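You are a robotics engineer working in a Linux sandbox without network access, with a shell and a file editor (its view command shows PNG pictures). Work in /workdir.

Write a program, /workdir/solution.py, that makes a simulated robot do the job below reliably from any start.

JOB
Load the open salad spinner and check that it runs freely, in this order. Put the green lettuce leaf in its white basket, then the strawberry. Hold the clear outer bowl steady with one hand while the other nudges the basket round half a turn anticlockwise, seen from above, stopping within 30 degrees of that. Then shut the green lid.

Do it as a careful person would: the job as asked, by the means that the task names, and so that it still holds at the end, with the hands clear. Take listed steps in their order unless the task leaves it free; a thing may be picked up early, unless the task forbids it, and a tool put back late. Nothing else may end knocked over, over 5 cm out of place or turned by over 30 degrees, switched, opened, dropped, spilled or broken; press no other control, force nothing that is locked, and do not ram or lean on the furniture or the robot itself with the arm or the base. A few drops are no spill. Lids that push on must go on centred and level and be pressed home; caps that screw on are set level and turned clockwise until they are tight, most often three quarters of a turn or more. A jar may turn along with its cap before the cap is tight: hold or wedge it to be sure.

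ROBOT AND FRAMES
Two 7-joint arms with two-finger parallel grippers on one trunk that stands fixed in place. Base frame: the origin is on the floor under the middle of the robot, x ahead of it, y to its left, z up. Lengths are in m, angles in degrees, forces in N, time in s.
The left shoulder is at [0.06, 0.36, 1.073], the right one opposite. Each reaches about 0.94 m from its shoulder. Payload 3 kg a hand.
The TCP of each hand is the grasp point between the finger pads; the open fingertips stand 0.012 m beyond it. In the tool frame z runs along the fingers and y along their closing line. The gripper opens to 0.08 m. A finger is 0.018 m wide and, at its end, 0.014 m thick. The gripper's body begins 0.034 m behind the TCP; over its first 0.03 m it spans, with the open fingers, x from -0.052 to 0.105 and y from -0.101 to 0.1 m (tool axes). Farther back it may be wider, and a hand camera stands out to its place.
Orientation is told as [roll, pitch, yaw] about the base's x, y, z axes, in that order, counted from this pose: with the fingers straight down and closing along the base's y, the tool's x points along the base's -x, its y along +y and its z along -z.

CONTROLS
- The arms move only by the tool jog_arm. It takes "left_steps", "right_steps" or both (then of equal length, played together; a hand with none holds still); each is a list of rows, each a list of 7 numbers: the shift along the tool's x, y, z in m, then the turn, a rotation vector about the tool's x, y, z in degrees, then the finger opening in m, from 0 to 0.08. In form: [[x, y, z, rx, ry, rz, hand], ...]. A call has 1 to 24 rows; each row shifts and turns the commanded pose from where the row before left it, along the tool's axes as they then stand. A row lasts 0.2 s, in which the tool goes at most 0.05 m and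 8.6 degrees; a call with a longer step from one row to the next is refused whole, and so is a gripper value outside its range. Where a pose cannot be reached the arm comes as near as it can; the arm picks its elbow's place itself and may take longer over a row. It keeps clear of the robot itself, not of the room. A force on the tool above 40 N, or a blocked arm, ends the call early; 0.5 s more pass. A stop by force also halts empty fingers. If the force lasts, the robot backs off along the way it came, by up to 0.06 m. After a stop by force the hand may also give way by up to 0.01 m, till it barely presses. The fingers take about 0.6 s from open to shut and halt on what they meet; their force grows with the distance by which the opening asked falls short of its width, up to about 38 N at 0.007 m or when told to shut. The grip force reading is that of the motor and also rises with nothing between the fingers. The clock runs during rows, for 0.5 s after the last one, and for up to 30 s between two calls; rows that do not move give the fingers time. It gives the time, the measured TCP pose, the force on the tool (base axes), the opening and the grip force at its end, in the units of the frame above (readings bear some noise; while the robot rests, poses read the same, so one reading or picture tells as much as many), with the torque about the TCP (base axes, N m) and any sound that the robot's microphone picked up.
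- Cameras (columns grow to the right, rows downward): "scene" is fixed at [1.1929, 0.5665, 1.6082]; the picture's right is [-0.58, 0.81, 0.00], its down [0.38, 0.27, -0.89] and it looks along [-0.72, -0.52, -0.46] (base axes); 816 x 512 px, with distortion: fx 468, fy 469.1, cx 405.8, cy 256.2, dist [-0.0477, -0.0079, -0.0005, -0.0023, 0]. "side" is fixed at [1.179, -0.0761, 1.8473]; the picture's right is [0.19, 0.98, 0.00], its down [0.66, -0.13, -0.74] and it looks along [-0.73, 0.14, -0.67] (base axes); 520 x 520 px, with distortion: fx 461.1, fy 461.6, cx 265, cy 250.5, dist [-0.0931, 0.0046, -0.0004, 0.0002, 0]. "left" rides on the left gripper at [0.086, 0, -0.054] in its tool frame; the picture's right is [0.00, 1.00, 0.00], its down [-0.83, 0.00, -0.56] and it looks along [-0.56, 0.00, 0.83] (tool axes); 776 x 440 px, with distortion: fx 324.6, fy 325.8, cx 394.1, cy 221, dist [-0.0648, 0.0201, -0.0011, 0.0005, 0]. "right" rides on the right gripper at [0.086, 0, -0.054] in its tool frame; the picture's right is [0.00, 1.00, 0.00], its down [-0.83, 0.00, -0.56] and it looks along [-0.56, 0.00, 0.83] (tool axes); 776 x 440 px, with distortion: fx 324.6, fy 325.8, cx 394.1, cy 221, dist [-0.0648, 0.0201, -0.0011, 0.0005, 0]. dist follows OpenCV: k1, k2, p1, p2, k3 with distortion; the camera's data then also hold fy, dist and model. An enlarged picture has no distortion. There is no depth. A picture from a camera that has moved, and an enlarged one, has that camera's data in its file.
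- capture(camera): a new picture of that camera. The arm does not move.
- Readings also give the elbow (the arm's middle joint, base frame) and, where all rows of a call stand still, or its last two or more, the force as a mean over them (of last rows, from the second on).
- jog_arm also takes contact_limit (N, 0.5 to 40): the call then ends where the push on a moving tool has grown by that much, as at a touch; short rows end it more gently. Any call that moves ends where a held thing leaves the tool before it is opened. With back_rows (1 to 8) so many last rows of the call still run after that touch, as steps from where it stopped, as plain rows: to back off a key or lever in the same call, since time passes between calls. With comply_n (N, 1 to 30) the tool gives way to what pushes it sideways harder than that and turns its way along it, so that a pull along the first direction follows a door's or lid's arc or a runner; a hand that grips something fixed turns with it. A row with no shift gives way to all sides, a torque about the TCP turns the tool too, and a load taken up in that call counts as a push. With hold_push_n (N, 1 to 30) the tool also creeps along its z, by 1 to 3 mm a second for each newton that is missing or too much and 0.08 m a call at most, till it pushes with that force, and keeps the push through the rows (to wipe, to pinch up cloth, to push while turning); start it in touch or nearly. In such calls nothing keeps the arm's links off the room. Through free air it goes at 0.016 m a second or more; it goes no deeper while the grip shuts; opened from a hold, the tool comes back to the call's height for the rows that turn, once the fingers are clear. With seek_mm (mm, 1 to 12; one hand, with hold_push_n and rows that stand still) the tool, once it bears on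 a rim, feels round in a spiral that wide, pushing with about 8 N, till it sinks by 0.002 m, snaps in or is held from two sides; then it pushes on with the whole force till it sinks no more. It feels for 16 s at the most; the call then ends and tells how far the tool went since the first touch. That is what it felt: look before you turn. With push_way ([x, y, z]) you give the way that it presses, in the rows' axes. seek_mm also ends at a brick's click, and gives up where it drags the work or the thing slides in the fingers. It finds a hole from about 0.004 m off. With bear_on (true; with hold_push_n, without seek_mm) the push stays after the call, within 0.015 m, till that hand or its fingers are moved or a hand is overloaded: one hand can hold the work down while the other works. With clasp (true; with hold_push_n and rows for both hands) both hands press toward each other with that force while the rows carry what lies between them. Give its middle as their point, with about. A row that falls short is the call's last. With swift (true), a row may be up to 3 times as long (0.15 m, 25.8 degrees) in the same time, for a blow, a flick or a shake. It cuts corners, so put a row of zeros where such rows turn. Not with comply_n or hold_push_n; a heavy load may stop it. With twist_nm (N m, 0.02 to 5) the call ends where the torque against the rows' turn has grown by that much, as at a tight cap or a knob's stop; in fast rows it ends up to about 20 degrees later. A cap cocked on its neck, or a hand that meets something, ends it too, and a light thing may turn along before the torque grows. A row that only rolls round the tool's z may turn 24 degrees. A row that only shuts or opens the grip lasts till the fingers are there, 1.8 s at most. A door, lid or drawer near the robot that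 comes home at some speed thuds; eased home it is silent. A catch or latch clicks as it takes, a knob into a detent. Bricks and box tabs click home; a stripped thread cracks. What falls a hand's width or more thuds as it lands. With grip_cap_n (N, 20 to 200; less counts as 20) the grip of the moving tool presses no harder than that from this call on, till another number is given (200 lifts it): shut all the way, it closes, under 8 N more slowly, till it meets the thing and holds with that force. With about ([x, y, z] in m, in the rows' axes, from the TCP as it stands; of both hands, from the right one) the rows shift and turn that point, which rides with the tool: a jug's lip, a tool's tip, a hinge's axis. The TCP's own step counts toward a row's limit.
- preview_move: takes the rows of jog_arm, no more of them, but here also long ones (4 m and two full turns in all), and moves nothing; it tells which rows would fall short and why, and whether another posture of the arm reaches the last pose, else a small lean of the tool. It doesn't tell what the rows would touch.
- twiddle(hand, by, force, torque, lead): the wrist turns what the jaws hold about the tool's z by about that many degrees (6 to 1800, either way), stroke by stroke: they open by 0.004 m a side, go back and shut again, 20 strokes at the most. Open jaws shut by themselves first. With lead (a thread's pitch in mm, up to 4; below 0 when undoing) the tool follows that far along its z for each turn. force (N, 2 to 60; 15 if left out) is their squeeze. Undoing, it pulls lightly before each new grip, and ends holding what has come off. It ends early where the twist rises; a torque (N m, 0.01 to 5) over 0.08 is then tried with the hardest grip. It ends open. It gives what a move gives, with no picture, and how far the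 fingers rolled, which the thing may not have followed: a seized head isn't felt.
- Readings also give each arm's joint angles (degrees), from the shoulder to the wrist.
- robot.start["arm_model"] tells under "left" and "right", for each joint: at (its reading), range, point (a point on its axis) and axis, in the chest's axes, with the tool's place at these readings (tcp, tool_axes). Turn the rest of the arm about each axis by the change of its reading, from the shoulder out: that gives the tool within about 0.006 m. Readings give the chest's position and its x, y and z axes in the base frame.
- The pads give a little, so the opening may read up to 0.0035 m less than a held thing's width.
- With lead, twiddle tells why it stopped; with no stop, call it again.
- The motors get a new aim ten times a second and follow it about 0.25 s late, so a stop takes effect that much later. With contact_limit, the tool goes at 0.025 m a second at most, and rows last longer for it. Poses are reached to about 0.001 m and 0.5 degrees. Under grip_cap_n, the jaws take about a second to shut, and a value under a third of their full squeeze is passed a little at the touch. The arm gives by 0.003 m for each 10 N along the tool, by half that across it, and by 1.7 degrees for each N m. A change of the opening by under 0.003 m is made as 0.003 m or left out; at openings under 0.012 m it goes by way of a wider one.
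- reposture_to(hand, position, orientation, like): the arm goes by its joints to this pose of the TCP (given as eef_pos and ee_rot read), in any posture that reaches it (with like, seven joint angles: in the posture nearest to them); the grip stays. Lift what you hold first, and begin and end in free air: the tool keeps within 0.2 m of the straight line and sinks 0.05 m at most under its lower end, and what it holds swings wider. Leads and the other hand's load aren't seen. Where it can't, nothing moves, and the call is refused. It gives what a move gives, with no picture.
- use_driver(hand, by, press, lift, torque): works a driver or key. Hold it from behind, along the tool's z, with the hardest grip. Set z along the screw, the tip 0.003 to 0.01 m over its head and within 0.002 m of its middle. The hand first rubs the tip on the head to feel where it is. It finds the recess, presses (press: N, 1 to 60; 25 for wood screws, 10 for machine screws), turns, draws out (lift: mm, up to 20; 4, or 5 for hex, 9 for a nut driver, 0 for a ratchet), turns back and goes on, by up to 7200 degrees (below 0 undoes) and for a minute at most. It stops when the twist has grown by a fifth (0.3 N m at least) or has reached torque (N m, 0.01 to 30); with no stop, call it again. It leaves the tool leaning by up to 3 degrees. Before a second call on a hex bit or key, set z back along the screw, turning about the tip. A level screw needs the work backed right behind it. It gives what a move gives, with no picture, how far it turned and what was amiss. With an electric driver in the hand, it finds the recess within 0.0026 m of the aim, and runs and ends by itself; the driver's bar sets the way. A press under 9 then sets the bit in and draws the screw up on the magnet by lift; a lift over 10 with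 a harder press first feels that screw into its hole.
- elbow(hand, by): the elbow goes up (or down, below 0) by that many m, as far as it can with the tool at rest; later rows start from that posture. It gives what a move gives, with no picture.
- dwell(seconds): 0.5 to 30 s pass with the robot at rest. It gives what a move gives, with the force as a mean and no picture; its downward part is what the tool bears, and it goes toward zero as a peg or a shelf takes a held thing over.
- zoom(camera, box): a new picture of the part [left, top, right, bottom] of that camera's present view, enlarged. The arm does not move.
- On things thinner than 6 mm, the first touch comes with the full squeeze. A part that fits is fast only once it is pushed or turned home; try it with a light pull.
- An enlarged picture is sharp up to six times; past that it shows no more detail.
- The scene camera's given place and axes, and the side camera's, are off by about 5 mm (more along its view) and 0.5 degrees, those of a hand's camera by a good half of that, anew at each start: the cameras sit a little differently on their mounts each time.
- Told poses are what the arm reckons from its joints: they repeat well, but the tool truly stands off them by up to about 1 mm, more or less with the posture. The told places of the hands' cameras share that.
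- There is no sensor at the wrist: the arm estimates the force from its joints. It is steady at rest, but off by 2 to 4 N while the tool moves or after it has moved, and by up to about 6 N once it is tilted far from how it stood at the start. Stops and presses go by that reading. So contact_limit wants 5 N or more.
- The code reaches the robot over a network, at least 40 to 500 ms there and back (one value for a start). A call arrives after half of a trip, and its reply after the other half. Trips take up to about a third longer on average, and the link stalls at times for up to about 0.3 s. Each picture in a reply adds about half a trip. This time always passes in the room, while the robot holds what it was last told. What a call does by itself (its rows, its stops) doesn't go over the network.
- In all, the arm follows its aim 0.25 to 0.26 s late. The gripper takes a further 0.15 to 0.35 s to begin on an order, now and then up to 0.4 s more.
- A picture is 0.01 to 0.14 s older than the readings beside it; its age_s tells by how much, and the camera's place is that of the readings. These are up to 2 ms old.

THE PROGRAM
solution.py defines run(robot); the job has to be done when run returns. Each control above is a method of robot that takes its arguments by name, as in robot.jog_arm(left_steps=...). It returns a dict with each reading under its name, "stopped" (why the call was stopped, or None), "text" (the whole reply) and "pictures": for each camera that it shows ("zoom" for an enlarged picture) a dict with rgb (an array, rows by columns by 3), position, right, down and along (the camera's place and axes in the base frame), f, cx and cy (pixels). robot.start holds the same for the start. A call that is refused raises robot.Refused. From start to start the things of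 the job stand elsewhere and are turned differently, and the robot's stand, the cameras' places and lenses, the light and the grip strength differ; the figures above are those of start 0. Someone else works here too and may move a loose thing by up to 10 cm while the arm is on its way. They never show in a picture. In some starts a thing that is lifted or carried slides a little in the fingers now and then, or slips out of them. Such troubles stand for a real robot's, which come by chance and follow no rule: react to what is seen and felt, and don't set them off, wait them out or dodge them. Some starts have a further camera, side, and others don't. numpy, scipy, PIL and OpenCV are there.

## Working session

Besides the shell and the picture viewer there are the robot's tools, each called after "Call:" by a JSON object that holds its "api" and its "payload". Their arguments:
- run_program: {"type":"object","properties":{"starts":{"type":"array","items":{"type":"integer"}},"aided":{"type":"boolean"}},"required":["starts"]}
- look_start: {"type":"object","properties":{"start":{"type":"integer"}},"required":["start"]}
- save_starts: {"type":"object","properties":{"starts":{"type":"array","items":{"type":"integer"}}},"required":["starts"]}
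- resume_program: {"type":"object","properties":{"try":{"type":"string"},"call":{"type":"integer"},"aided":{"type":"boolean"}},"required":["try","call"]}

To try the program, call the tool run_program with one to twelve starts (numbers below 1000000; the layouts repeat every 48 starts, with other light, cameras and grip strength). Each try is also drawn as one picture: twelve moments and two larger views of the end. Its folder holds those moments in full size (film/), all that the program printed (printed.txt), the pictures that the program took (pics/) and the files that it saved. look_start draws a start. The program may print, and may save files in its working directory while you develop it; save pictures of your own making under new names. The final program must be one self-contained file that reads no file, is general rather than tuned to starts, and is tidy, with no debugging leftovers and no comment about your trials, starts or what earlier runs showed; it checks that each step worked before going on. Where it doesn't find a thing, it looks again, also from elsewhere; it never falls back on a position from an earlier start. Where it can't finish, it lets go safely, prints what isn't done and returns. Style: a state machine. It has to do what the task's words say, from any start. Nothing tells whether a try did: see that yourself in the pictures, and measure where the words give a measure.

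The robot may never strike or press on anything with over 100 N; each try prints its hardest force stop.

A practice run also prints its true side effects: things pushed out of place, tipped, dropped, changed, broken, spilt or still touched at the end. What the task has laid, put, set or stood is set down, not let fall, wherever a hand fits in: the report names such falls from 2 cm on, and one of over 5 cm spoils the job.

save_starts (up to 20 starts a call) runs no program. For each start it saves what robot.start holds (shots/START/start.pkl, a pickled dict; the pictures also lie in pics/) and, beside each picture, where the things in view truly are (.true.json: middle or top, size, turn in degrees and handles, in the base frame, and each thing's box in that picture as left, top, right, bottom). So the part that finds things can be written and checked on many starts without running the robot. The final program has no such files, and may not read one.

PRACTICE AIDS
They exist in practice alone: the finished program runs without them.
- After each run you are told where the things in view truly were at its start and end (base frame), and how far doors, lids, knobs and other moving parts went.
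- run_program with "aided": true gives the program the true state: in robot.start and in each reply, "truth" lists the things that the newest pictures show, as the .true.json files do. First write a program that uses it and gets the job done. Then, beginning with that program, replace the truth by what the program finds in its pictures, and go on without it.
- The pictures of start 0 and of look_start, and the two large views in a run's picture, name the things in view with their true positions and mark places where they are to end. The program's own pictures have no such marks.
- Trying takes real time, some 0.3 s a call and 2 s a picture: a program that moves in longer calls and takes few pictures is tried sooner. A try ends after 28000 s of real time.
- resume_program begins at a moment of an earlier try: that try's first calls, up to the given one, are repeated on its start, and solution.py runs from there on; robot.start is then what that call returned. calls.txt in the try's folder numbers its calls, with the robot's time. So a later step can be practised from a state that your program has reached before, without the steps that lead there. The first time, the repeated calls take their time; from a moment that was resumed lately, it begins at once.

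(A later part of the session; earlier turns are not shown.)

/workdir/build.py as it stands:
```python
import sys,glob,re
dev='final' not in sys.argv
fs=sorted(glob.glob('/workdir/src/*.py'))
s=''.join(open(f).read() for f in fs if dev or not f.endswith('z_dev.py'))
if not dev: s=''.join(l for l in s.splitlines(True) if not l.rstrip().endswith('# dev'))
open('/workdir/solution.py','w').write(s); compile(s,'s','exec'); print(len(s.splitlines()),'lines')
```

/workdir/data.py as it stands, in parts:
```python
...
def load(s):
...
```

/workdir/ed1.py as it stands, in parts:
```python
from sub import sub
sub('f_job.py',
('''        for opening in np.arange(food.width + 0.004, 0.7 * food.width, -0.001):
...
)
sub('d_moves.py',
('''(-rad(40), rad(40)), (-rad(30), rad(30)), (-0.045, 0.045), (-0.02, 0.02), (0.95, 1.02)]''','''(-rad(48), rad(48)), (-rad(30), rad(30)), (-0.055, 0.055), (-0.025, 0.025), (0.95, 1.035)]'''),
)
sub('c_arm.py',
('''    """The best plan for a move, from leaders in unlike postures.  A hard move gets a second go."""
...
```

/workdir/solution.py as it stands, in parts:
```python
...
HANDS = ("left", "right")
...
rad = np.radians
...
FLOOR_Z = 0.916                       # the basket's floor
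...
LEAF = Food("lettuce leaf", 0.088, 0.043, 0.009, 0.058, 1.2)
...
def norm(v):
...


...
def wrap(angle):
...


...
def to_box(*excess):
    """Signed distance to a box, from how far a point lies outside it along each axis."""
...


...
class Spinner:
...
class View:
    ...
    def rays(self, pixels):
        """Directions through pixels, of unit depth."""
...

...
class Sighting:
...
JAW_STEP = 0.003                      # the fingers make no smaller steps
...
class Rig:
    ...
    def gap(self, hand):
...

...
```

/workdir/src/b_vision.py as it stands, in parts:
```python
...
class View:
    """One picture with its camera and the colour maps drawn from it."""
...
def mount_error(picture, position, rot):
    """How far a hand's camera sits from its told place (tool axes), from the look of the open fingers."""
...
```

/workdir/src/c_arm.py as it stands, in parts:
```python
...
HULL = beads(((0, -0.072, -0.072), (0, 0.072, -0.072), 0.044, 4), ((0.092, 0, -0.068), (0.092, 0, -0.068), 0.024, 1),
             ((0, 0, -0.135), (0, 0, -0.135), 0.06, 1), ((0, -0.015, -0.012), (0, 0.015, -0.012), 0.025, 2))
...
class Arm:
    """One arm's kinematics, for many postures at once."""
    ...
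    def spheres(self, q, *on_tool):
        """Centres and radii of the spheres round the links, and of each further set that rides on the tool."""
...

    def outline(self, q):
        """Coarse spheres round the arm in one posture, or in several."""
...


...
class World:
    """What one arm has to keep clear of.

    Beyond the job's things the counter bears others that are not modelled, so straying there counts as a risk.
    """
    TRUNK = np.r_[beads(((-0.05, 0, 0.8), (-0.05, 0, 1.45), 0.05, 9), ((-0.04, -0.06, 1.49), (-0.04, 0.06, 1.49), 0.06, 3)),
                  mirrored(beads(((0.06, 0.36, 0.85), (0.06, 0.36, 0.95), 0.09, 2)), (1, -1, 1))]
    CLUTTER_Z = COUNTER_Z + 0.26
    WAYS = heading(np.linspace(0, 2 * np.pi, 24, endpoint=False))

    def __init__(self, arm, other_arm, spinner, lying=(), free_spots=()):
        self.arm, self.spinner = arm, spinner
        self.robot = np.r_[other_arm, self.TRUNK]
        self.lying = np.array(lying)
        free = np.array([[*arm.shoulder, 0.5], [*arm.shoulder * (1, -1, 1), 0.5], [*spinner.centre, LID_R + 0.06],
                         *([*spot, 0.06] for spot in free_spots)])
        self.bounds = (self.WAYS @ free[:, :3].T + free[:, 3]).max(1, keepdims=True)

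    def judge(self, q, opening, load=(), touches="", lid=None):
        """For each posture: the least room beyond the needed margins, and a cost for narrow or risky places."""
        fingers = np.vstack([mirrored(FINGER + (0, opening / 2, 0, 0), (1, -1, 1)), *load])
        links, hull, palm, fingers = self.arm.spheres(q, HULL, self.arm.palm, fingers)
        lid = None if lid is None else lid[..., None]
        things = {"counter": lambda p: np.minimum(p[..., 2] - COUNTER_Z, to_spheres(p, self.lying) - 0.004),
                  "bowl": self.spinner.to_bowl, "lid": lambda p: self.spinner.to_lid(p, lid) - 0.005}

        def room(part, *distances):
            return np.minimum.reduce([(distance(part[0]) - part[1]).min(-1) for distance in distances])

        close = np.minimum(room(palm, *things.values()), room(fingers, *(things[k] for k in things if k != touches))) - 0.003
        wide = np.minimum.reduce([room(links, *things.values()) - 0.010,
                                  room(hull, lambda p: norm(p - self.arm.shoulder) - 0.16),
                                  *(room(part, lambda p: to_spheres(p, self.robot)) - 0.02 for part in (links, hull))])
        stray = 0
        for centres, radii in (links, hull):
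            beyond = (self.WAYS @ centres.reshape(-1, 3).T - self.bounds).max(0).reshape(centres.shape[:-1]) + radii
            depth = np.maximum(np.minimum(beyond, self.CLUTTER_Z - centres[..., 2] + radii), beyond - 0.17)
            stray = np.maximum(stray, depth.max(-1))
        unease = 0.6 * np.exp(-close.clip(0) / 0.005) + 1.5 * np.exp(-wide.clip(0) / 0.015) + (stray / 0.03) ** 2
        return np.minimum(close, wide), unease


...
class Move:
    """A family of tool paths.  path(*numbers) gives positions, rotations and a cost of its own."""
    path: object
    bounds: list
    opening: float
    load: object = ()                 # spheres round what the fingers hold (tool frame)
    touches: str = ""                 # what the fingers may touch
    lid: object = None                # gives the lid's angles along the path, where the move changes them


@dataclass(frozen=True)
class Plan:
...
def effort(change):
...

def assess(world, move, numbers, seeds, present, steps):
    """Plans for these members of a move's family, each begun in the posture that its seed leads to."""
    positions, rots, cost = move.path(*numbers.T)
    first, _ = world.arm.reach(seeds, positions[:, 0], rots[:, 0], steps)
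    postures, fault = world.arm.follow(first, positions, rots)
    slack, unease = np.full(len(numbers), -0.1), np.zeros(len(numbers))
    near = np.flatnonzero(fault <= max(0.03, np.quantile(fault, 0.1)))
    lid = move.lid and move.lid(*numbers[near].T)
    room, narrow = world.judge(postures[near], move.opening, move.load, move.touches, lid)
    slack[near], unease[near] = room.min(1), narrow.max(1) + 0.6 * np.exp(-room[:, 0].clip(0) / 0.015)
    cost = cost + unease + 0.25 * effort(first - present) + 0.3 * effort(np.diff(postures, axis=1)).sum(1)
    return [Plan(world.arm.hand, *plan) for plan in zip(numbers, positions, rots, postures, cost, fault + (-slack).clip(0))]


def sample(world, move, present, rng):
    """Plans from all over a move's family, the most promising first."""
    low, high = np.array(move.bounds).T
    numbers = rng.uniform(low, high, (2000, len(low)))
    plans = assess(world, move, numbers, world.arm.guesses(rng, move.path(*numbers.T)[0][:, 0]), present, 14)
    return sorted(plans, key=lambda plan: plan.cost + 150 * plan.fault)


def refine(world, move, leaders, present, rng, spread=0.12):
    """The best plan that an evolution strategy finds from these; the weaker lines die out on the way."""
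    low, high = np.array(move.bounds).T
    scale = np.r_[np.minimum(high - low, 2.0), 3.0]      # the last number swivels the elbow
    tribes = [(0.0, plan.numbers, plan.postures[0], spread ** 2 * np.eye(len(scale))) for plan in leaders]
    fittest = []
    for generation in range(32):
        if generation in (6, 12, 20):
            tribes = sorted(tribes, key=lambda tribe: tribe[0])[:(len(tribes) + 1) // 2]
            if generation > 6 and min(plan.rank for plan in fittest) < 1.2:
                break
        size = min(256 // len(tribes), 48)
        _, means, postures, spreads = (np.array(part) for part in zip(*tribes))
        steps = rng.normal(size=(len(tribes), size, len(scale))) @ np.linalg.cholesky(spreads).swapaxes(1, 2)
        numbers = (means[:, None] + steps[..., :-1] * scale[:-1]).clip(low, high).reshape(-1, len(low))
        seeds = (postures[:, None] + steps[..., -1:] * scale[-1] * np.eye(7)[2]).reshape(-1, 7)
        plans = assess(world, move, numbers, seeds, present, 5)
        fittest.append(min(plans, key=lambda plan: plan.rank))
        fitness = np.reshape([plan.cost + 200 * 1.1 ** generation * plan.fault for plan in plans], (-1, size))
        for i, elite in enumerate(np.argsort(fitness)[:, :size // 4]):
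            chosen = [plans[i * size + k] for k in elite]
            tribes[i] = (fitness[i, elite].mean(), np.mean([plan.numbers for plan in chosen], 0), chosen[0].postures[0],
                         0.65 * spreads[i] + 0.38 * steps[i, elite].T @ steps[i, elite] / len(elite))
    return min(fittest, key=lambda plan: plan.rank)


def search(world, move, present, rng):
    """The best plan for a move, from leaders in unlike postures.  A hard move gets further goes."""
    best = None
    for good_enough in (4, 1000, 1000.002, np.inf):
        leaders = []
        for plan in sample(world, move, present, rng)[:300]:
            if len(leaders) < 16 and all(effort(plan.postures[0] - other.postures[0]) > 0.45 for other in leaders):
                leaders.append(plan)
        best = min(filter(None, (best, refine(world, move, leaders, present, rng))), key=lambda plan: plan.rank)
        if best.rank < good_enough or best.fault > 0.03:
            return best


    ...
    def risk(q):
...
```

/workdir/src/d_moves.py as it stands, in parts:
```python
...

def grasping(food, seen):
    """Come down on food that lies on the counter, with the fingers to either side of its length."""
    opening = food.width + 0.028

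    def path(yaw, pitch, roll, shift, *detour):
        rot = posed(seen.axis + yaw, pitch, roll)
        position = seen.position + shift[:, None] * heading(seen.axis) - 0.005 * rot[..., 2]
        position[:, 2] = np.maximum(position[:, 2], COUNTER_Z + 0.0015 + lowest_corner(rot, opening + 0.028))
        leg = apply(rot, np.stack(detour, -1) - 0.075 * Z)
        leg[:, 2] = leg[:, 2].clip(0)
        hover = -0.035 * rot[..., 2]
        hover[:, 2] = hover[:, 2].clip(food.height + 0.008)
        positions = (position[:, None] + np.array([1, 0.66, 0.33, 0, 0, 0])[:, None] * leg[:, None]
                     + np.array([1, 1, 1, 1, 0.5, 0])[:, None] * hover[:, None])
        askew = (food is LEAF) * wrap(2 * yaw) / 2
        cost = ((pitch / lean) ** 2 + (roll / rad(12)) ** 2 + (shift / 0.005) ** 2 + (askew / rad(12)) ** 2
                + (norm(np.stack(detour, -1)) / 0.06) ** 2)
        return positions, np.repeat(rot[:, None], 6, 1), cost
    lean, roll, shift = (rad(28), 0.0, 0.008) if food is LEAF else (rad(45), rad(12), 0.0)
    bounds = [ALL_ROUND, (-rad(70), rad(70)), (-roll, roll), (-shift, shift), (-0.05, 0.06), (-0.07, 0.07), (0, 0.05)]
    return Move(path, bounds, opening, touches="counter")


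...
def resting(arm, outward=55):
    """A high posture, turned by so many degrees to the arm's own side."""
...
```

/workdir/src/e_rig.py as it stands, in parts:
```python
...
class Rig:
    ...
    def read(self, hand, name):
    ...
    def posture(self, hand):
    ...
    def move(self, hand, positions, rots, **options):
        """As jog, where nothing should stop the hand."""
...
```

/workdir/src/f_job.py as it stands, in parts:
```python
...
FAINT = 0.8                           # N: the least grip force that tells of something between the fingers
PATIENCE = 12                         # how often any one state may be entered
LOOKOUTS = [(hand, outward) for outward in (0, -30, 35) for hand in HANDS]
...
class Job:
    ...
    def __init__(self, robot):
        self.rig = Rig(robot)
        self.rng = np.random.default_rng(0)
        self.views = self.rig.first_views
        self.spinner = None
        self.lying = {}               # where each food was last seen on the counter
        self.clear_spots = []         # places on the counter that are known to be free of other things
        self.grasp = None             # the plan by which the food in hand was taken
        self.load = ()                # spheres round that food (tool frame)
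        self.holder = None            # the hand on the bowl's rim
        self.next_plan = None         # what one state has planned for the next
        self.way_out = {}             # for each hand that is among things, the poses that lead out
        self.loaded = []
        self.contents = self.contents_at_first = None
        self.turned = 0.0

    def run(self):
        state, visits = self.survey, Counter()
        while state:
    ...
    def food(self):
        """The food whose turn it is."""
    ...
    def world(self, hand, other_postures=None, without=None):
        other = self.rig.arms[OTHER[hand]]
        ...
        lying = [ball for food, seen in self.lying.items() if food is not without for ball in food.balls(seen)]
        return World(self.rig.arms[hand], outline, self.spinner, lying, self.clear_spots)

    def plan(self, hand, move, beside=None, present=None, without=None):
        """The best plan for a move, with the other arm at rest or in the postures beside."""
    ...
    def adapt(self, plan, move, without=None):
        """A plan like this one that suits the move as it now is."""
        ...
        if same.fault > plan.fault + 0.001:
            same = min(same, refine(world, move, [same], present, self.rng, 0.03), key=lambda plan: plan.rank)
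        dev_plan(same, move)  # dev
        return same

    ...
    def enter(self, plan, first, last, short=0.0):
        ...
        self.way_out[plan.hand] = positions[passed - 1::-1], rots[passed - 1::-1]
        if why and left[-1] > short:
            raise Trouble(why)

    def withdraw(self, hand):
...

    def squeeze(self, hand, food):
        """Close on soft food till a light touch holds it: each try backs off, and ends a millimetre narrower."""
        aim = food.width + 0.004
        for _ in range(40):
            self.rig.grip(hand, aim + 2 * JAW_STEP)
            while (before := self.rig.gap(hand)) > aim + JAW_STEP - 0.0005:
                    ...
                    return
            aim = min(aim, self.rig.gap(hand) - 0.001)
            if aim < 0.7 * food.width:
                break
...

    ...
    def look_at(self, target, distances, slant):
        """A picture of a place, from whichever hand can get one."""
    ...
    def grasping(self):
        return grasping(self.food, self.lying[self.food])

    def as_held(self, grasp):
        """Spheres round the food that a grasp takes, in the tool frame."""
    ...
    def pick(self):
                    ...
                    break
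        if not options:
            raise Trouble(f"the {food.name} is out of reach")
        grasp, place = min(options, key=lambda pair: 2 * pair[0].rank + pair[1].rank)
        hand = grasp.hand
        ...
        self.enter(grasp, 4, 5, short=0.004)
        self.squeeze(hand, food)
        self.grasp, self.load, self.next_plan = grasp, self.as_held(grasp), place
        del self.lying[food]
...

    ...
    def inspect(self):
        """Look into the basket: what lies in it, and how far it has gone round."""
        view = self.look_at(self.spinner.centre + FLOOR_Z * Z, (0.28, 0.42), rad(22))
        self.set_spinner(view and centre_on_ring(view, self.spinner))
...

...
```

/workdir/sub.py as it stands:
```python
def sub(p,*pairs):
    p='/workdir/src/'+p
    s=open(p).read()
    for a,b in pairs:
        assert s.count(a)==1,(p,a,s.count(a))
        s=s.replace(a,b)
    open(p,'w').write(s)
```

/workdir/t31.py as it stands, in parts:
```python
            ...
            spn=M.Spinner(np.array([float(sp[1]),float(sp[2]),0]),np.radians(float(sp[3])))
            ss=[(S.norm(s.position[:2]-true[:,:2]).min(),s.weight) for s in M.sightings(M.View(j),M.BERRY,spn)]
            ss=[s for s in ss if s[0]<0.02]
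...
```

```bash
cd /workdir; python - <<'EOF'
s=open('t31.py').read()
s=s.replace("    out=[]\n","""    out=[]
    def pose(j):
        c,s=np.cos(S.CAMERA_LEAN),np.sin(S.CAMERA_LEAN)
        rot=np.array([j[k] for k in ('right','down','along')]).T@np.array([[0,1,0],[-c,0,-s],[-s,0,c]])
        return np.array(j['position'])-rot@S.CAMERA_PLACE,rot
    mt={}
    for h in S.HANDS:
        j=json.load(open(r+'/pics/000_%s.json'%h)); j['rgb']=np.array(Image.open(r+'/pics/000_%s.png'%h).convert('RGB'))
        mt[h]=S.mount_error(j,*pose(j))
""").replace("M.View(j)","M.View(j,pose(j)[1]@mt['left' if 'left' in f else 'right'])")
open('t31.py','w').write(s)
EOF
export OMP_NUM_THREADS=1 OPENBLAS_NUM_THREADS=1; python t31.py runs/039_start* runs/036_start* runs/032_start*; python t10.py 2>&1 | sed 's/.*| berry/berry/' | cut -c1-150
```

```text
039_start0 0.18: 3.2/0.76>2.2/0.86 | 0.13: 3.8/0.67>2.7/0.90
039_start13 0.19: 4.0/0.95>2.0/0.94 | 0.13: 3.6/0.56>1.9/0.93
039_start3 
039_start4 0.19: 1.9/0.66>1.9/0.98 | 0.13: nan/0.00>2.5/0.93 | 0.19: 1.9/0.67>2.2/0.93 | 0.18: 1.9/0.61>2.4/0.94 | 0.13: nan/0.00>2.7/0.93 | 0.19: 1.9/0.65>2.3/0.92 | 0.19: 2.9/0.31>2.6/0.97
039_start8 0.19: 1.7/0.92>1.2/0.96 | 0.13: 7.4/0.12>4.5/0.93 | 0.19: 4.1/0.51>3.2/0.82 | 0.19: 2.0/0.90>1.6/0.83 | 0.13: 2.4/0.71>3.1/0.87 | 0.19: 2.0/0.98>1.1/0.98 | 0.19: 2.0/0.98>0.8/0.97
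039_start9 0.19: 2.5/0.99>1.4/0.95 | 0.13: 2.2/0.93>1.7/0.96
036_start1 0.19: 1.5/0.96>1.2/0.92 | 0.13: 3.2/0.96>1.2/0.98
036_start13 0.19: 3.6/0.86>0.7/0.90 | 0.13: 2.7/0.90>0.7/0.94 | 0.19: 2.9/0.99>1.7/0.92 | 0.19: 2.8/0.95>1.1/0.93 | 0.13: 2.6/0.53>2.1/0.94 | 0.19: 4.1/0.79>1.4/0.96 | 0.19: 4.3/0.63>0.6/1.00
036_start17 0.19: 0.7/0.92>2.2/0.96 | 0.14: 0.5/0.93>1.5/0.91
036_start18 0.19: 2.3/0.96>2.0/0.95 | 0.13: 2.9/0.96>1.3/0.93
036_start21 0.21: 2.8/0.59>2.5/0.98 | 0.20: 3.0/0.57>2.7/0.98 | 0.20: 2.5/0.48>3.1/0.98 | 0.20: 0.9/0.92>1.1/0.90 | 0.19: 1.2/0.94>1.3/0.92 | 0.14: 1.1/0.94>1.2/0.93
036_start7 0.19: 5.4/0.76>0.7/0.88 | 0.13: 6.8/0.34>1.3/0.90
032_start1 0.20: 1.0/0.96>0.7/0.91 | 0.13: 1.9/0.96>0.3/0.97
032_start2 0.19: 0.6/0.88>0.8/0.84 | 0.13: 1.0/0.97>1.4/0.88 | 0.19: 0.2/0.88>0.4/0.85 | 0.19: 0.2/0.91>0.4/0.87 | 0.13: 0.6/0.99>0.5/0.92
032_start5 0.18: 3.2/0.63>1.8/0.88 | 0.13: 4.9/0.13>3.1/0.94
032_start6 0.19: 0.5/0.89>0.8/0.85 | 0.13: 1.2/0.94>0.6/0.90
[0.002  0.7486 0.0016 0.9107] [0.0074 0.9933 0.0045 0.9968] 3 0
berry [-1. -4.]  w 2.3  | sp [4. 2.] -0.7 sc 1.03 t 0.7 0.8
berry [-2.  0.]  w 3.2  | sp [3. 6.] 0.0 sc 0.90 t 0.6 1.1
berry [-1. -0.]  w 3.0  | sp [ 5. -0.] -0.3 sc 0.81 t 0.6 0.9
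berry [-3. -1.]  w 2.6  | sp [4. 3.] -0.8 sc 0.95 t 0.6 0.8
berry [ 2. -1.]  w 1.2  | sp [-5. -6.] -1.4 sc 0.54 t 0.7 0.8
berry [ 5. -2.]  w 0.5  | sp [ 5. -1.] 0.1 sc 0.90 t 0.7 0.9
berry [-1.  3.]  w 2.7  | sp [8. 6.] 1.9 sc 0.56 t 0.7 0.9
berry [2. 1.]  w 1.0 [('scene', 0.65)] | sp [6. 2.] 0.9 sc 0.94 t 0.7 0.9
berry [-5.  1.]  w 2.0 [('scene', 0.49)] | sp [16.  3.] 0.0 sc 0.56 t 0.7 0.8
berry [ 2. -3.]  w 3.3  | sp [ 8. 10.] 1.3 sc 0.65 t 0.6 1.0
berry [-5.  1.]  w 1.9 [('scene', 0.22)] | sp [-2. -5.] -0.5 sc 0.77 t 0.6 0.8
berry [-4. -1.]  w 2.1  | sp [ -9. -16.] 1.1 sc 0.77 t 0.6 0.8
berry [1. 9.]  w 1.3  | sp [-0. -0.] -0.2 sc 0.66 t 0.7 0.8
berry [-9.  2.]  w 2.3 [('scene', 0.13)] | sp [22.  2.] -0.2 sc 0.76 t 0.7 0.8
berry [-4.  2.]  w 1.2  | sp [ 8. -2.] -0.1 sc 1.04 t 0.6 0.8
berry [-1. -6.]  w 1.9  | sp [12.  1.] 0.6 sc 0.93 t 0.7 0.9
berry [3. 3.]  w 3.2  | sp [ -7. -11.] 0.6 sc 0.94 t 0.6 1.0
berry NONE | sp [-4. 10.] -0.5 sc 0.38 t 0.7 0.9
berry [-0.  2.]  w 1.6  | sp [ 5. -4.] -0.5 sc 0.82 t 0.6 1.2
berry [0. 5.]  w 3.1  | sp [ 5. -6.] -0.7 sc 0.82 t 0.6 0.9
berry [-7. -1.]  w 2.1  | sp [-368.  247.] -83.5 sc 0.20 t 0.6 0.8
berry NONE | sp [ 5. -9.] 1.4 sc 0.54 t 0.6 1.0
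berry [0. 3.]  w 1.6  | sp [  8. -17.] 1.2 sc 0.89 t 0.7 0.9
berry [ 6. -5.]  w 1.7  | sp [  9. -15.] -5.1 sc 0.58 t 0.6 1.1
```

```bash
cd /workdir; python - <<'EOF'
from sub import sub
sub('f_job.py',
('''    def squeeze(self, hand, food):
        """Close on soft food till a light touch holds it: each try backs off, and ends a millimetre narrower."""
        aim = food.width + 0.004
        for _ in range(40):
''','''    def squeeze(self, hand, food, load):
        """Close on soft food till a light touch holds it: each try backs off, and ends a millimetre narrower."""
        aim = min(food.width + np.abs(load[:, 1]).max() + 0.002, self.rig.opening[hand] - 2 * JAW_STEP)
        for _ in range(60):
'''),
('''            aim = min(aim, self.rig.gap(hand) - 0.001)
''','''            aim = self.rig.gap(hand) - 0.001
'''),
('''        self.squeeze(hand, food)
''','''        self.squeeze(hand, food, self.as_held(grasp))
'''),
('''        if why and left[-1] > short:
            raise''','''        if why and left[-1] > short:
            self.caution = min(4 * self.caution, 32)
            raise'''),
('''        self.turned = 0.0

    def run''','''        self.turned = 0.0
        self.caution = 1              # grows with each bump

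    def run'''),
('''self.spinner, lying, self.clear_spots)''','''self.spinner, lying, self.clear_spots, self.caution)'''),
('''        view = self.look_at(self.spinner.centre + FLOOR_Z''','''        self.caution = 1
        view = self.look_at(self.spinner.centre + FLOOR_Z'''),
)
sub('c_arm.py',
('''    Beyond the job's things the counter bears others that are not modelled, so straying there counts as a risk.
''','''    Beyond the job's things the counter bears others that are not modelled, so straying there counts as a risk.
    The greater the caution, the more such risks weigh against convenience.
'''),
('''lying=(), free_spots=()):
        self.arm, self.spinner = arm, spinner
''','''lying=(), free_spots=(), caution=1):
        self.arm, self.spinner, self.caution = arm, spinner, caution
'''),
('''    cost = cost + unease + 0.25 * effort(first - present) + 0.3 * effort(np.diff(postures, axis=1)).sum(1)
''','''    cost = cost + 0.25 * effort(first - present) + 0.3 * effort(np.diff(postures, axis=1)).sum(1)
    cost = cost / world.caution + unease
'''))
sub('d_moves.py',
('opening = food.width + 0.028\n','opening = min(food.length + 0.025, 0.08)\n'),
('''(askew / rad(12)) ** 2
                + (norm''','''(askew / rad(12)) ** 2
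                + (askew / rad(34)) ** 10 + (norm'''))
EOF
python build.py; cat > t32.py <<'EOF'
import sys,json,time,numpy as np,pickle
from PIL import Image
from solution import *
j=json.load(open('runs/039_start3/pics/027_right.json')); j['rgb']=np.array(Image.open('runs/039_start3/pics/027_right.png').convert('RGB'))
v=View(j)
for px in [(205,130),(248,130),(375,160)]:
    r=v.rays([px])[0]; print(px, v.position+r*(0.9-v.position[2])/r[2])
d=pickle.load(open('shots/3/start.pkl','rb'))
arms={h:Arm(h,d) for h in HANDS}
sp=Spinner(np.array([0.7168,-0.0921,0]),rad(-82.5)); seen=Sighting(np.array([0.817,-0.398,0.9045]),rad(-65))
r=v.rays([(205,130)])[0]; glass=v.position+r*(0.9-v.position[2])/r[2]
for c in (1,4,16,32):
  for seed in range(2):
    w=World(arms['right'],arms['left'].outline(resting(arms['left'])),sp,(),[np.array([0.783,-0.5,0.9]),np.array([0.752,0.118,0.9]),seen.position],c)
    t=time.time(); p=search(w,grasping(LEAF,seen),rad([-30,74,80,35,-58,103,-107]),np.random.default_rng(seed))
    (_,_),(cs,rs)=arms['right'].spheres(p.postures,arms['right'].palm)
    room=(to_box(norm(cs[...,:2]-glass[:2])-0.036,cs[...,2]-1.012)-rs).min()
    print(c,'cost %.2f fault %.4f'%(p.cost,p.fault),'askew %.0f pitch %.0f'%(np.degrees(wrap(2*p.numbers[0])/2),np.degrees(p.numbers[1])),p.numbers[3:].round(3),np.degrees(p.postures[0]).round(),'glass room %.3f'%room,'%.1fs'%(time.time()-t))
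EOF
export OMP_NUM_THREADS=1 OPENBLAS_NUM_THREADS=1; python t32.py
```

```text
1504 lines
(205, 130) [ 0.9149 -0.4011  0.9   ]
(248, 130) [ 0.8919 -0.4078  0.9   ]
(375, 160) [ 0.8204 -0.4075  0.9   ]
1 cost 4.84 fault 0.0003 askew 1 pitch -16 [-0.001 -0.012  0.014  0.007] [ -29.   78.   91.   34.  -69.  106. -108.] glass room -0.038 2.9s
1 cost 4.84 fault 0.0000 askew 1 pitch -16 [-0.001 -0.011  0.015  0.006] [ -30.   78.   93.   35.  -71.  107. -107.] glass room -0.038 2.8s
4 cost 4.29 fault 0.0005 askew 4 pitch -16 [-0.003 -0.012  0.02   0.005] [ -29.   79.   96.   34.  -73.  109. -109.] glass room -0.036 2.8s
4 cost 4.29 fault 0.0001 askew 4 pitch -17 [-0.002 -0.014  0.016  0.016] [ -30.   80.   95.   35.  -72.  107. -109.] glass room -0.036 2.8s
16 cost 3.97 fault 0.0001 askew 4 pitch -17 [-0.007 -0.006  0.026  0.006] [ -31.   79.   95.   35.  -71.  108. -110.] glass room -0.032 2.8s
16 cost 4.01 fault 0.0001 askew 5 pitch -17 [-0.008  0.015  0.029  0.033] [ -32.   84.  100.   36.  -78.  108. -111.] glass room -0.032 2.7s
32 cost 3.24 fault 0.0004 askew 47 pitch 53 [ 0.004 -0.024  0.032  0.03 ] [ -22.   24.   16.  113. -125.   16.  -52.] glass room 0.043 1.4s
32 cost 3.58 fault 0.0000 askew -43 pitch 42 [-0.008  0.008 -0.024  0.002] [-62.  54.  64.  88.  -6.  56.  98.] glass room 0.004 1.4s
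```

```bash
cd /workdir; python - <<'EOF'
from sub import sub
sub('c_arm.py',
('''    The greater the caution, the more such risks weigh against convenience.
''','''    The greater the caution, the more that risk weighs.
'''),
('''    cost = cost + 0.25 * effort(first - present) + 0.3 * effort(np.diff(postures, axis=1)).sum(1)
    cost = cost / world.caution + unease
''','''    cost = cost + unease + 0.25 * effort(first - present) + 0.3 * effort(np.diff(postures, axis=1)).sum(1)
'''),
('''        unease = 0.6 * np.exp(-close.clip(0) / 0.005) + 1.5 * np.exp(-wide.clip(0) / 0.015) + (stray / 0.03) ** 2
        return np.minimum(close, wide), unease
''','''        narrow = 0.6 * np.exp(-close.clip(0) / 0.005) + 1.5 * np.exp(-wide.clip(0) / 0.015)
        return np.minimum(close, wide), narrow + self.caution * (stray / 0.03) ** 2
'''))
EOF
python build.py; export OMP_NUM_THREADS=1 OPENBLAS_NUM_THREADS=1; sed -i 's/for c in (1,4,16,32)/for c in (3,9,27,81)/; s/range(2)/range(3)/' t32.py; python t32.py
```

```text
1503 lines
(205, 130) [ 0.9149 -0.4011  0.9   ]
(248, 130) [ 0.8919 -0.4078  0.9   ]
(375, 160) [ 0.8204 -0.4075  0.9   ]
3 cost 11.10 fault 0.0005 askew 4 pitch -14 [-0.001 -0.011  0.012  0.014] [ -30.   80.   98.   37.  -76.  107. -108.] glass room -0.034 2.8s
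3 cost 11.19 fault 0.0003 askew 4 pitch -15 [-0.001 -0.013  0.009  0.017] [ -29.   78.   91.   35.  -69.  105. -109.] glass room -0.034 2.6s
3 cost 11.08 fault 0.0005 askew 5 pitch -15 [-0.002 -0.011  0.016  0.012] [ -31.   79.   95.   38.  -73.  107. -109.] glass room -0.033 2.7s
9 cost 43.27 fault 0.0000 askew -14 pitch -21 [-0.007 -0.01   0.019  0.041] [-43.  66.  68.  61. -37.  84. -91.] glass room -0.041 2.8s
9 cost 39.73 fault 0.0001 askew -3 pitch -19 [-0.003 -0.021  0.052  0.007] [-47.  81.  98.  61. -67. 103. -93.] glass room -0.041 4.3s
9 cost 42.28 fault 0.0000 askew -8 pitch -14 [ 0.006 -0.032 -0.001  0.006] [-33.  78.  93.  43. -70. 102. -94.] glass room -0.042 4.3s
27 cost 866.58 fault 0.0024 askew 67 pitch -9 [ 0.004 -0.038 -0.015  0.   ] [-43.  71.  84.  63. -74.  85.  19.] glass room 0.018 5.7s
27 cost 97.43 fault 0.0049 askew 6 pitch -15 [0.001 0.03  0.044 0.05 ] [ -34.   67.   58.   46.  -39.   92. -118.] glass room -0.035 5.9s
27 cost 119.09 fault 0.0012 askew -0 pitch -20 [-0.001 -0.019  0.045  0.044] [ -37.   55.   50.   63.  -21.   84. -111.] glass room -0.042 4.4s
81 cost 885.45 fault 0.0024 askew 67 pitch -9 [ 0.004 -0.038 -0.015  0.   ] [-43.  71.  84.  63. -74.  85.  19.] glass room 0.018 5.7s
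81 cost 48.80 fault 0.0059 askew 47 pitch 57 [-0.006 -0.012  0.012  0.017] [  20.   23.  -25.  112. -136.   11.  -27.] glass room 0.056 5.8s
81 cost 35.83 fault 0.0036 askew 44 pitch 55 [ 0.008 -0.035  0.003  0.   ] [ -61.   38.   65.  123. -126.   43.  -67.] glass room 0.046 5.8s
```

```bash
cd /workdir; python - <<'EOF'
from sub import sub
sub('c_arm.py',
('''    Beyond the job's things the counter bears others that are not modelled, so straying there counts as a risk.
    The greater the caution, the more that risk weighs.
''','''    Beyond the job's things the counter bears others that are not modelled, so straying there counts as a risk,
    and is barred past the leeway.
'''),
('''free_spots=(), caution=1):
        self.arm, self.spinner, self.caution = arm, spinner, caution
''','''free_spots=(), leeway=np.inf):
        self.arm, self.spinner, self.leeway = arm, spinner, leeway
'''),
('''        stray = 0
        for centres, radii in (links, hull):
            beyond = (self.WAYS @ centres.reshape(-1, 3).T - self.bounds).max(0).reshape(centres.shape[:-1]) + radii
            depth = np.maximum(np.minimum(beyond, self.CLUTTER_Z - centres[..., 2] + radii), beyond - 0.17)
            stray = np.maximum(stray, depth.max(-1))
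        narrow = 0.6 * np.exp(-close.clip(0) / 0.005) + 1.5 * np.exp(-wide.clip(0) / 0.015)
        return np.minimum(close, wide), narrow + self.caution * (stray / 0.03) ** 2
''','''        stray = self.stray(links, hull)
        unease = 0.6 * np.exp(-close.clip(0) / 0.005) + 1.5 * np.exp(-wide.clip(0) / 0.015) + (stray / 0.03) ** 2
        return np.minimum.reduce([close, wide, self.leeway - stray]), unease
'''),
('''    def judge(self,''','''    def stray(self, *parts):
        """How far these sets of spheres reach into space where other things may stand."""
        stray = 0
        for centres, radii in parts:
            beyond = (self.WAYS @ centres.reshape(-1, 3).T - self.bounds).max(0).reshape(centres.shape[:-1]) + radii
            depth = np.maximum(np.minimum(beyond, self.CLUTTER_Z - centres[..., 2] + radii), beyond - 0.17)
            stray = np.maximum(stray, depth.max(-1))
        return stray

    def judge(self,'''))
sub('d_moves.py',('askew / rad(34)) ** 10','askew / rad(42)) ** 10'))
EOF
python build.py; export OMP_NUM_THREADS=1 OPENBLAS_NUM_THREADS=1; sed -i "s/for c in (3,9,27,81)/for c in (1,0.045,0.035,0.025,0.015)/; s/'glass room %.3f'%room/'glass room %.3f stray %.3f'%(room,w.stray(*arms['right'].spheres(p.postures,HULL)).max())/" t32.py; python t32.py
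```

```text
1508 lines
(205, 130) [ 0.9149 -0.4011  0.9   ]
(248, 130) [ 0.8919 -0.4078  0.9   ]
(375, 160) [ 0.8204 -0.4075  0.9   ]
1 cost 4.84 fault 0.0003 askew 1 pitch -16 [-0.001 -0.012  0.014  0.007] [ -29.   78.   91.   34.  -69.  106. -108.] glass room -0.038 stray 0.058 2.9s
1 cost 4.84 fault 0.0001 askew 1 pitch -16 [-0.001 -0.007  0.017  0.008] [ -30.   78.   91.   34.  -68.  106. -108.] glass room -0.038 stray 0.058 2.8s
1 cost 4.84 fault 0.0004 askew 1 pitch -16 [-0.001 -0.008  0.016  0.007] [ -29.   78.   94.   34.  -71.  107. -108.] glass room -0.038 stray 0.057 2.8s
0.045 cost 7.68 fault 0.0032 askew 9 pitch -15 [-0.008 -0.009  0.036  0.026] [ -38.   87.  107.   50.  -84.  111. -108.] glass room -0.024 stray 0.048 5.5s
0.045 cost 7.75 fault 0.0032 askew 9 pitch -15 [-0.008 -0.008  0.034  0.001] [ -33.   82.  105.   41.  -82.  112. -112.] glass room -0.024 stray 0.048 5.7s
0.045 cost 28.25 fault 0.0000 askew -49 pitch 44 [-0.005  0.037 -0.018  0.017] [-13.  32.  -1.  88.  52.  63.  74.] glass room 0.016 stray 0.044 5.7s
0.035 cost 26.16 fault 0.0076 askew 50 pitch -8 [ 0.002 -0.013 -0.024  0.037] [-49.  80.  92.  73. -86.  89.  39.] glass room 0.014 stray 0.000 5.7s
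0.035 cost 7.16 fault 0.0088 askew 9 pitch -12 [-0.008 -0.02   0.038  0.005] [ -41.   85.  107.   58.  -83.  110. -104.] glass room -0.020 stray 0.044 5.6s
0.035 cost 7.29 fault 0.0088 askew 9 pitch -12 [-0.007 -0.01  -0.     0.039] [ -30.   85.  103.   42.  -85.  107. -109.] glass room -0.020 stray 0.044 5.6s
0.025 cost 33.87 fault 0.0080 askew 53 pitch -10 [ 0.005 -0.03  -0.016  0.042] [-45.  73.  82.  69. -76.  81.  35.] glass room 0.015 stray 0.000 5.7s
0.025 cost 7.04 fault 0.0139 askew 8 pitch -8 [-0.008 -0.021  0.008  0.   ] [ -36.   81.  102.   52.  -82.  107. -104.] glass room -0.014 stray 0.039 5.4s
0.025 cost 8.48 fault 0.0120 askew 19 pitch 12 [-0.005  0.007 -0.024  0.041] [-35.  85. 102.  47. -84. 108.  61.] glass room -0.011 stray 0.037 5.5s
0.015 cost 31.34 fault 0.0051 askew 52 pitch -9 [0.008 0.003 0.    0.   ] [-51.  73.  90.  78. -79.  87.  41.] glass room 0.013 stray 0.000 5.4s
0.015 cost 9.22 fault 0.0139 askew 27 pitch -8 [ 0.004 -0.008 -0.034  0.029] [-51.  71.  85.  78. -78.  86.  65.] glass room 0.019 stray 0.005 5.4s
0.015 cost 29.24 fault 0.0066 askew 51 pitch -8 [ 0.006 -0.023 -0.038  0.   ] [-48.  76.  93.  69. -83.  91.  35.] glass room 0.013 stray 0.000 5.4s
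```

```bash
cd /workdir; python - <<'EOF'
from sub import sub
sub('c_arm.py',
('''def sample(world, move, present, rng):
    """Plans from all over a move's family, the most promising first."""''','''def sample(world, move, present, rng, fine=150):
    """Plans from all over a move's family, the most promising first.  A fault is fined at that rate."""'''),
('plan.cost + 150 * plan.fault)','plan.cost + fine * plan.fault)'),
('def refine(world, move, leaders, present, rng, spread=0.12):','def refine(world, move, leaders, present, rng, fine=150, spread=0.12):'),
('plan.cost + 200 * 1.1 ** generation * plan.fault','plan.cost + fine * 1.1 ** (generation + 3) * plan.fault'),
('''    for good_enough in (4, 1000, 1000.002, np.inf):
''','''    for fine, good_enough in ((150, 4), (300, 1000), (3000, 1000), (3000, np.inf)):
'''),
('sample(world, move, present, rng)[:300]','sample(world, move, present, rng, fine)[:300]'),
('refine(world, move, leaders, present, rng))), key','refine(world, move, leaders, present, rng, fine))), key'),
)
sub('f_job.py',('present, self.rng, 0.03)','present, self.rng, spread=0.03)'))
EOF
python build.py; export OMP_NUM_THREADS=1 OPENBLAS_NUM_THREADS=1; sed -i "s/for c in (1,0.045/for c in (0.045/" t32.py; python t32.py
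```

```text
1508 lines
(205, 130) [ 0.9149 -0.4011  0.9   ]
(248, 130) [ 0.8919 -0.4078  0.9   ]
(375, 160) [ 0.8204 -0.4075  0.9   ]
0.045 cost 25.36 fault 0.0005 askew -46 pitch 41 [-0.008  0.025 -0.013  0.019] [  3.  37. -23.  84.  59.  71.  70.] glass room 0.007 stray 0.045 4.0s
0.045 cost 24.81 fault 0.0005 askew 47 pitch 53 [ 0.004 -0.006  0.025  0.005] [ -69.   43.   71.  120. -123.   40.  -79.] glass room 0.044 stray 0.000 3.9s
0.045 cost 27.99 fault 0.0000 askew -47 pitch 43 [-0.007  0.007 -0.07   0.002] [ 11.  27. -32. 101.  63.  69.  63.] glass room 0.011 stray 0.044 2.7s
0.035 cost 24.95 fault 0.0002 askew 47 pitch 52 [ 0.003 -0.008  0.023  0.02 ] [ -71.   55.   76.  119. -126.   47.  -86.] glass room 0.043 stray 0.000 4.1s
0.035 cost 51.94 fault 0.0000 askew -57 pitch 38 [-0.007  0.03  -0.004  0.04 ] [ -2.  33. -10.  89.  52.  55.  82.] glass room 0.024 stray 0.035 2.8s
0.035 cost 24.77 fault 0.0006 askew 47 pitch 53 [ 0.003 -0.016  0.026  0.   ] [ -46.   23.   42.  119. -120.   22.  -63.] glass room 0.044 stray 0.000 4.1s
0.025 cost 24.83 fault 0.0006 askew 47 pitch 53 [ 0.001 -0.013  0.016  0.023] [  18.   25.  -26.  108. -127.    4.  -37.] glass room 0.045 stray 0.000 4.2s
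0.025 cost 24.84 fault 0.0005 askew 47 pitch 53 [0.003 0.009 0.025 0.007] [ -10.   20.    3.  112. -116.   10.  -58.] glass room 0.044 stray 0.000 4.0s
0.025 cost 24.84 fault 0.0006 askew 47 pitch 53 [0.003 0.008 0.015 0.019] [  15.   24.  -23.  108. -118.    4.  -48.] glass room 0.044 stray 0.000 4.1s
0.015 cost 24.99 fault 0.0004 askew 47 pitch 53 [ 0.002 -0.01   0.02   0.031] [ -67.   52.   71.  117. -126.   44.  -83.] glass room 0.044 stray 0.000 4.0s
0.015 cost 25.02 fault 0.0004 askew 47 pitch 52 [ 0.003 -0.011  0.01   0.028] [ -64.   47.   68.  116. -123.   41.  -80.] glass room 0.043 stray 0.000 4.2s
0.015 cost 24.94 fault 0.0004 askew 47 pitch 53 [0.002 0.004 0.016 0.003] [  -6.   19.   -0.  113. -115.   10.  -57.] glass room 0.044 stray 0.000 4.1s
```

```bash
cd /workdir; python - <<'EOF'
from sub import sub
sub('c_arm.py',
('''straying there counts as a risk,
    and is barred past the leeway.
''','''straying there counts as a risk.
'''),
('''free_spots=(), leeway=np.inf):
        self.arm, self.spinner, self.leeway = arm, spinner, leeway
''','''free_spots=()):
        self.arm, self.spinner = arm, spinner
'''),
('''touches="", lid=None):''','''touches="", lid=None, leeway=np.inf):'''),
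('self.leeway - stray','leeway - stray'),
('''where the move changes them
''','''where the move changes them
    leeway: float = np.inf            # how far the arm may stray
'''),
('move.touches, lid)','move.touches, lid, move.leeway)'),
)
sub('d_moves.py',('def grasping(food, seen):','def grasping(food, seen, leeway):'),('touches="counter")','touches="counter", leeway=leeway)'))
sub('f_job.py',
('''            self.caution = min(4 * self.caution, 32)
''','''            stray = self.world(plan.hand).stray(*self.rig.arms[plan.hand].spheres(self.rig.posture(plan.hand), HULL))
            self.leeway = max(stray - 0.02, 0.005)
'''),
('self.caution = 1              # grows with each bump','self.leeway = LEEWAY          # shrinks after a bump'),
(', self.clear_spots, self.caution)',', self.clear_spots)'),
('''        self.caution = 1
''','''        self.leeway = LEEWAY
'''),
('return grasping(self.food, self.lying[self.food])','return grasping(self.food, self.lying[self.food], self.leeway)'),
('''        if not options:
''','''        if not options:
            self.leeway += 0.02
'''),
('''PATIENCE = 12 ''','''LEEWAY = 0.05                         # how far a hand that takes food may at first reach past what is known to be free
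PATIENCE = 12 '''),
)
EOF
python build.py; cat t13.py; cat data.py
```

```text
1511 lines
import sys,time
exec(''.join(open('src/'+f).read() for f in('a_base.py','b_vision.py','c_arm.py','d_moves.py')))
from data import load
np.set_printoptions(precision=3,suppress=True,linewidth=200)
def show(tag,w,mv,p,t):
    lid=mv.lid and mv.lid(*p.numbers[:,None])[0]
    room,un=w.judge(p.postures,mv.opening,mv.load,mv.touches,lid)
    own=mv.path(*p.numbers[:,None])[2][0]
    print('  %-7s %-5s %s cost %5.2f own %.2f room %5.1f un %.1f n %s q %s t %.1f'%(tag,p.hand,'ok ' if p.sound else 'BAD',p.cost,own,room.min()*1000,un.max(),np.where(np.abs(np.array(mv.bounds)).max(1)>0.2,np.degrees(p.numbers).round(),p.numbers) if tag[:5]!='place' else np.r_[np.degrees(p.numbers[:3]).round(),p.numbers[3:]],np.degrees(p.postures[0]).astype(int),t),flush=True)
LEAFSIGN=1
for s in map(int,sys.argv[1:]):
    d,T=load(s); rng=np.random.default_rng(0); arms={h:Arm(h,d) for h in HANDS}; sp=Spinner(np.r_[T['c'],0],T['hinge'])
    other=dict(left='right',right='left'); rest={h:resting(arms[h]) for h in HANDS}
    W=lambda h,o=None:World(arms[h],arms[other[h]].outline(rest[other[h]] if o is None else o),sp,[],[T['leaf'],T['berry']])
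    print(s,T['c'],'hinge %.0f'%np.degrees(T['hinge']),T['leaf'][:2],T['berry'][:2])
    def S(tag,h,mv,o=None,q=None):
        t=time.time(); w=W(h,o); p=search(w,mv,rest[h] if q is None else q,rng); show(tag,w,mv,p,time.time()-t); return p
    def Rt(h,a,b,op,load=()):
        t=time.time(); r=route(W(h),a,b,rng,op,load); print('      route',None if r is None else (len(r),round(effort(np.diff(r,axis=0)).sum(),2),round(effort(b-a),2)),'t %.1f'%(time.time()-t))
    T['leaf']=T['leaf']+0.015*heading(rad(T['leaf_yaw']+90))*LEAFSIGN
    for f,k in((LEAF,'leaf'),(BERRY,'berry')):
        h=min(HANDS,key=lambda h:norm(arms[h].shoulder-T[k]))
        g=S(k,h,grasping(f,Sighting(T[k],rad(T[k+'_yaw']+90),1)))
        Rt(h,rest[h],g.postures[0],0.08)
        b=f.balls(Sighting(T[k],rad(T[k+'_yaw']+90),1)); ld=np.c_[(b[:,:3]-g.positions[-1])@g.rots[-1],b[:,3]]
        p=S('place',h,placing(f,ld,sp),q=g.postures[0])
        Rt(h,g.postures[0],p.postures[0],f.width,ld)
    for h in HANDS:
        p=S('nudge',h,nudging(sp)); S('hold',other[h],holding(sp),p.postures[[0,2,5]])
    for h in HANDS: S('lid',h,shutting(sp,(0,rad(40))))
import pickle,json,glob,numpy as np
def load(s):
    d=pickle.load(open(f'/workdir/shots/{s}/start.pkl','rb')); th={}
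    for f in glob.glob(f'/workdir/shots/{s}/pics/*.true.json'):
        for t in json.load(open(f))['things']:
            th[t['name']+('T' if 'top' in t else '')]=t
    pv=np.array(th['salad spinner lid']['pivot']); c=np.array(th['salad spinner basket']['pivot'])
    T=dict(c=c[:2],hinge=np.arctan2(*(pv-c)[1::-1]),leaf=np.array(th['lettuce leaf']['centre']),leaf_yaw=th['lettuce leaf']['yaw'],
           berry=np.array(th['strawberry']['centre']),berry_yaw=th['strawberry']['yaw'])
    return d,T
```

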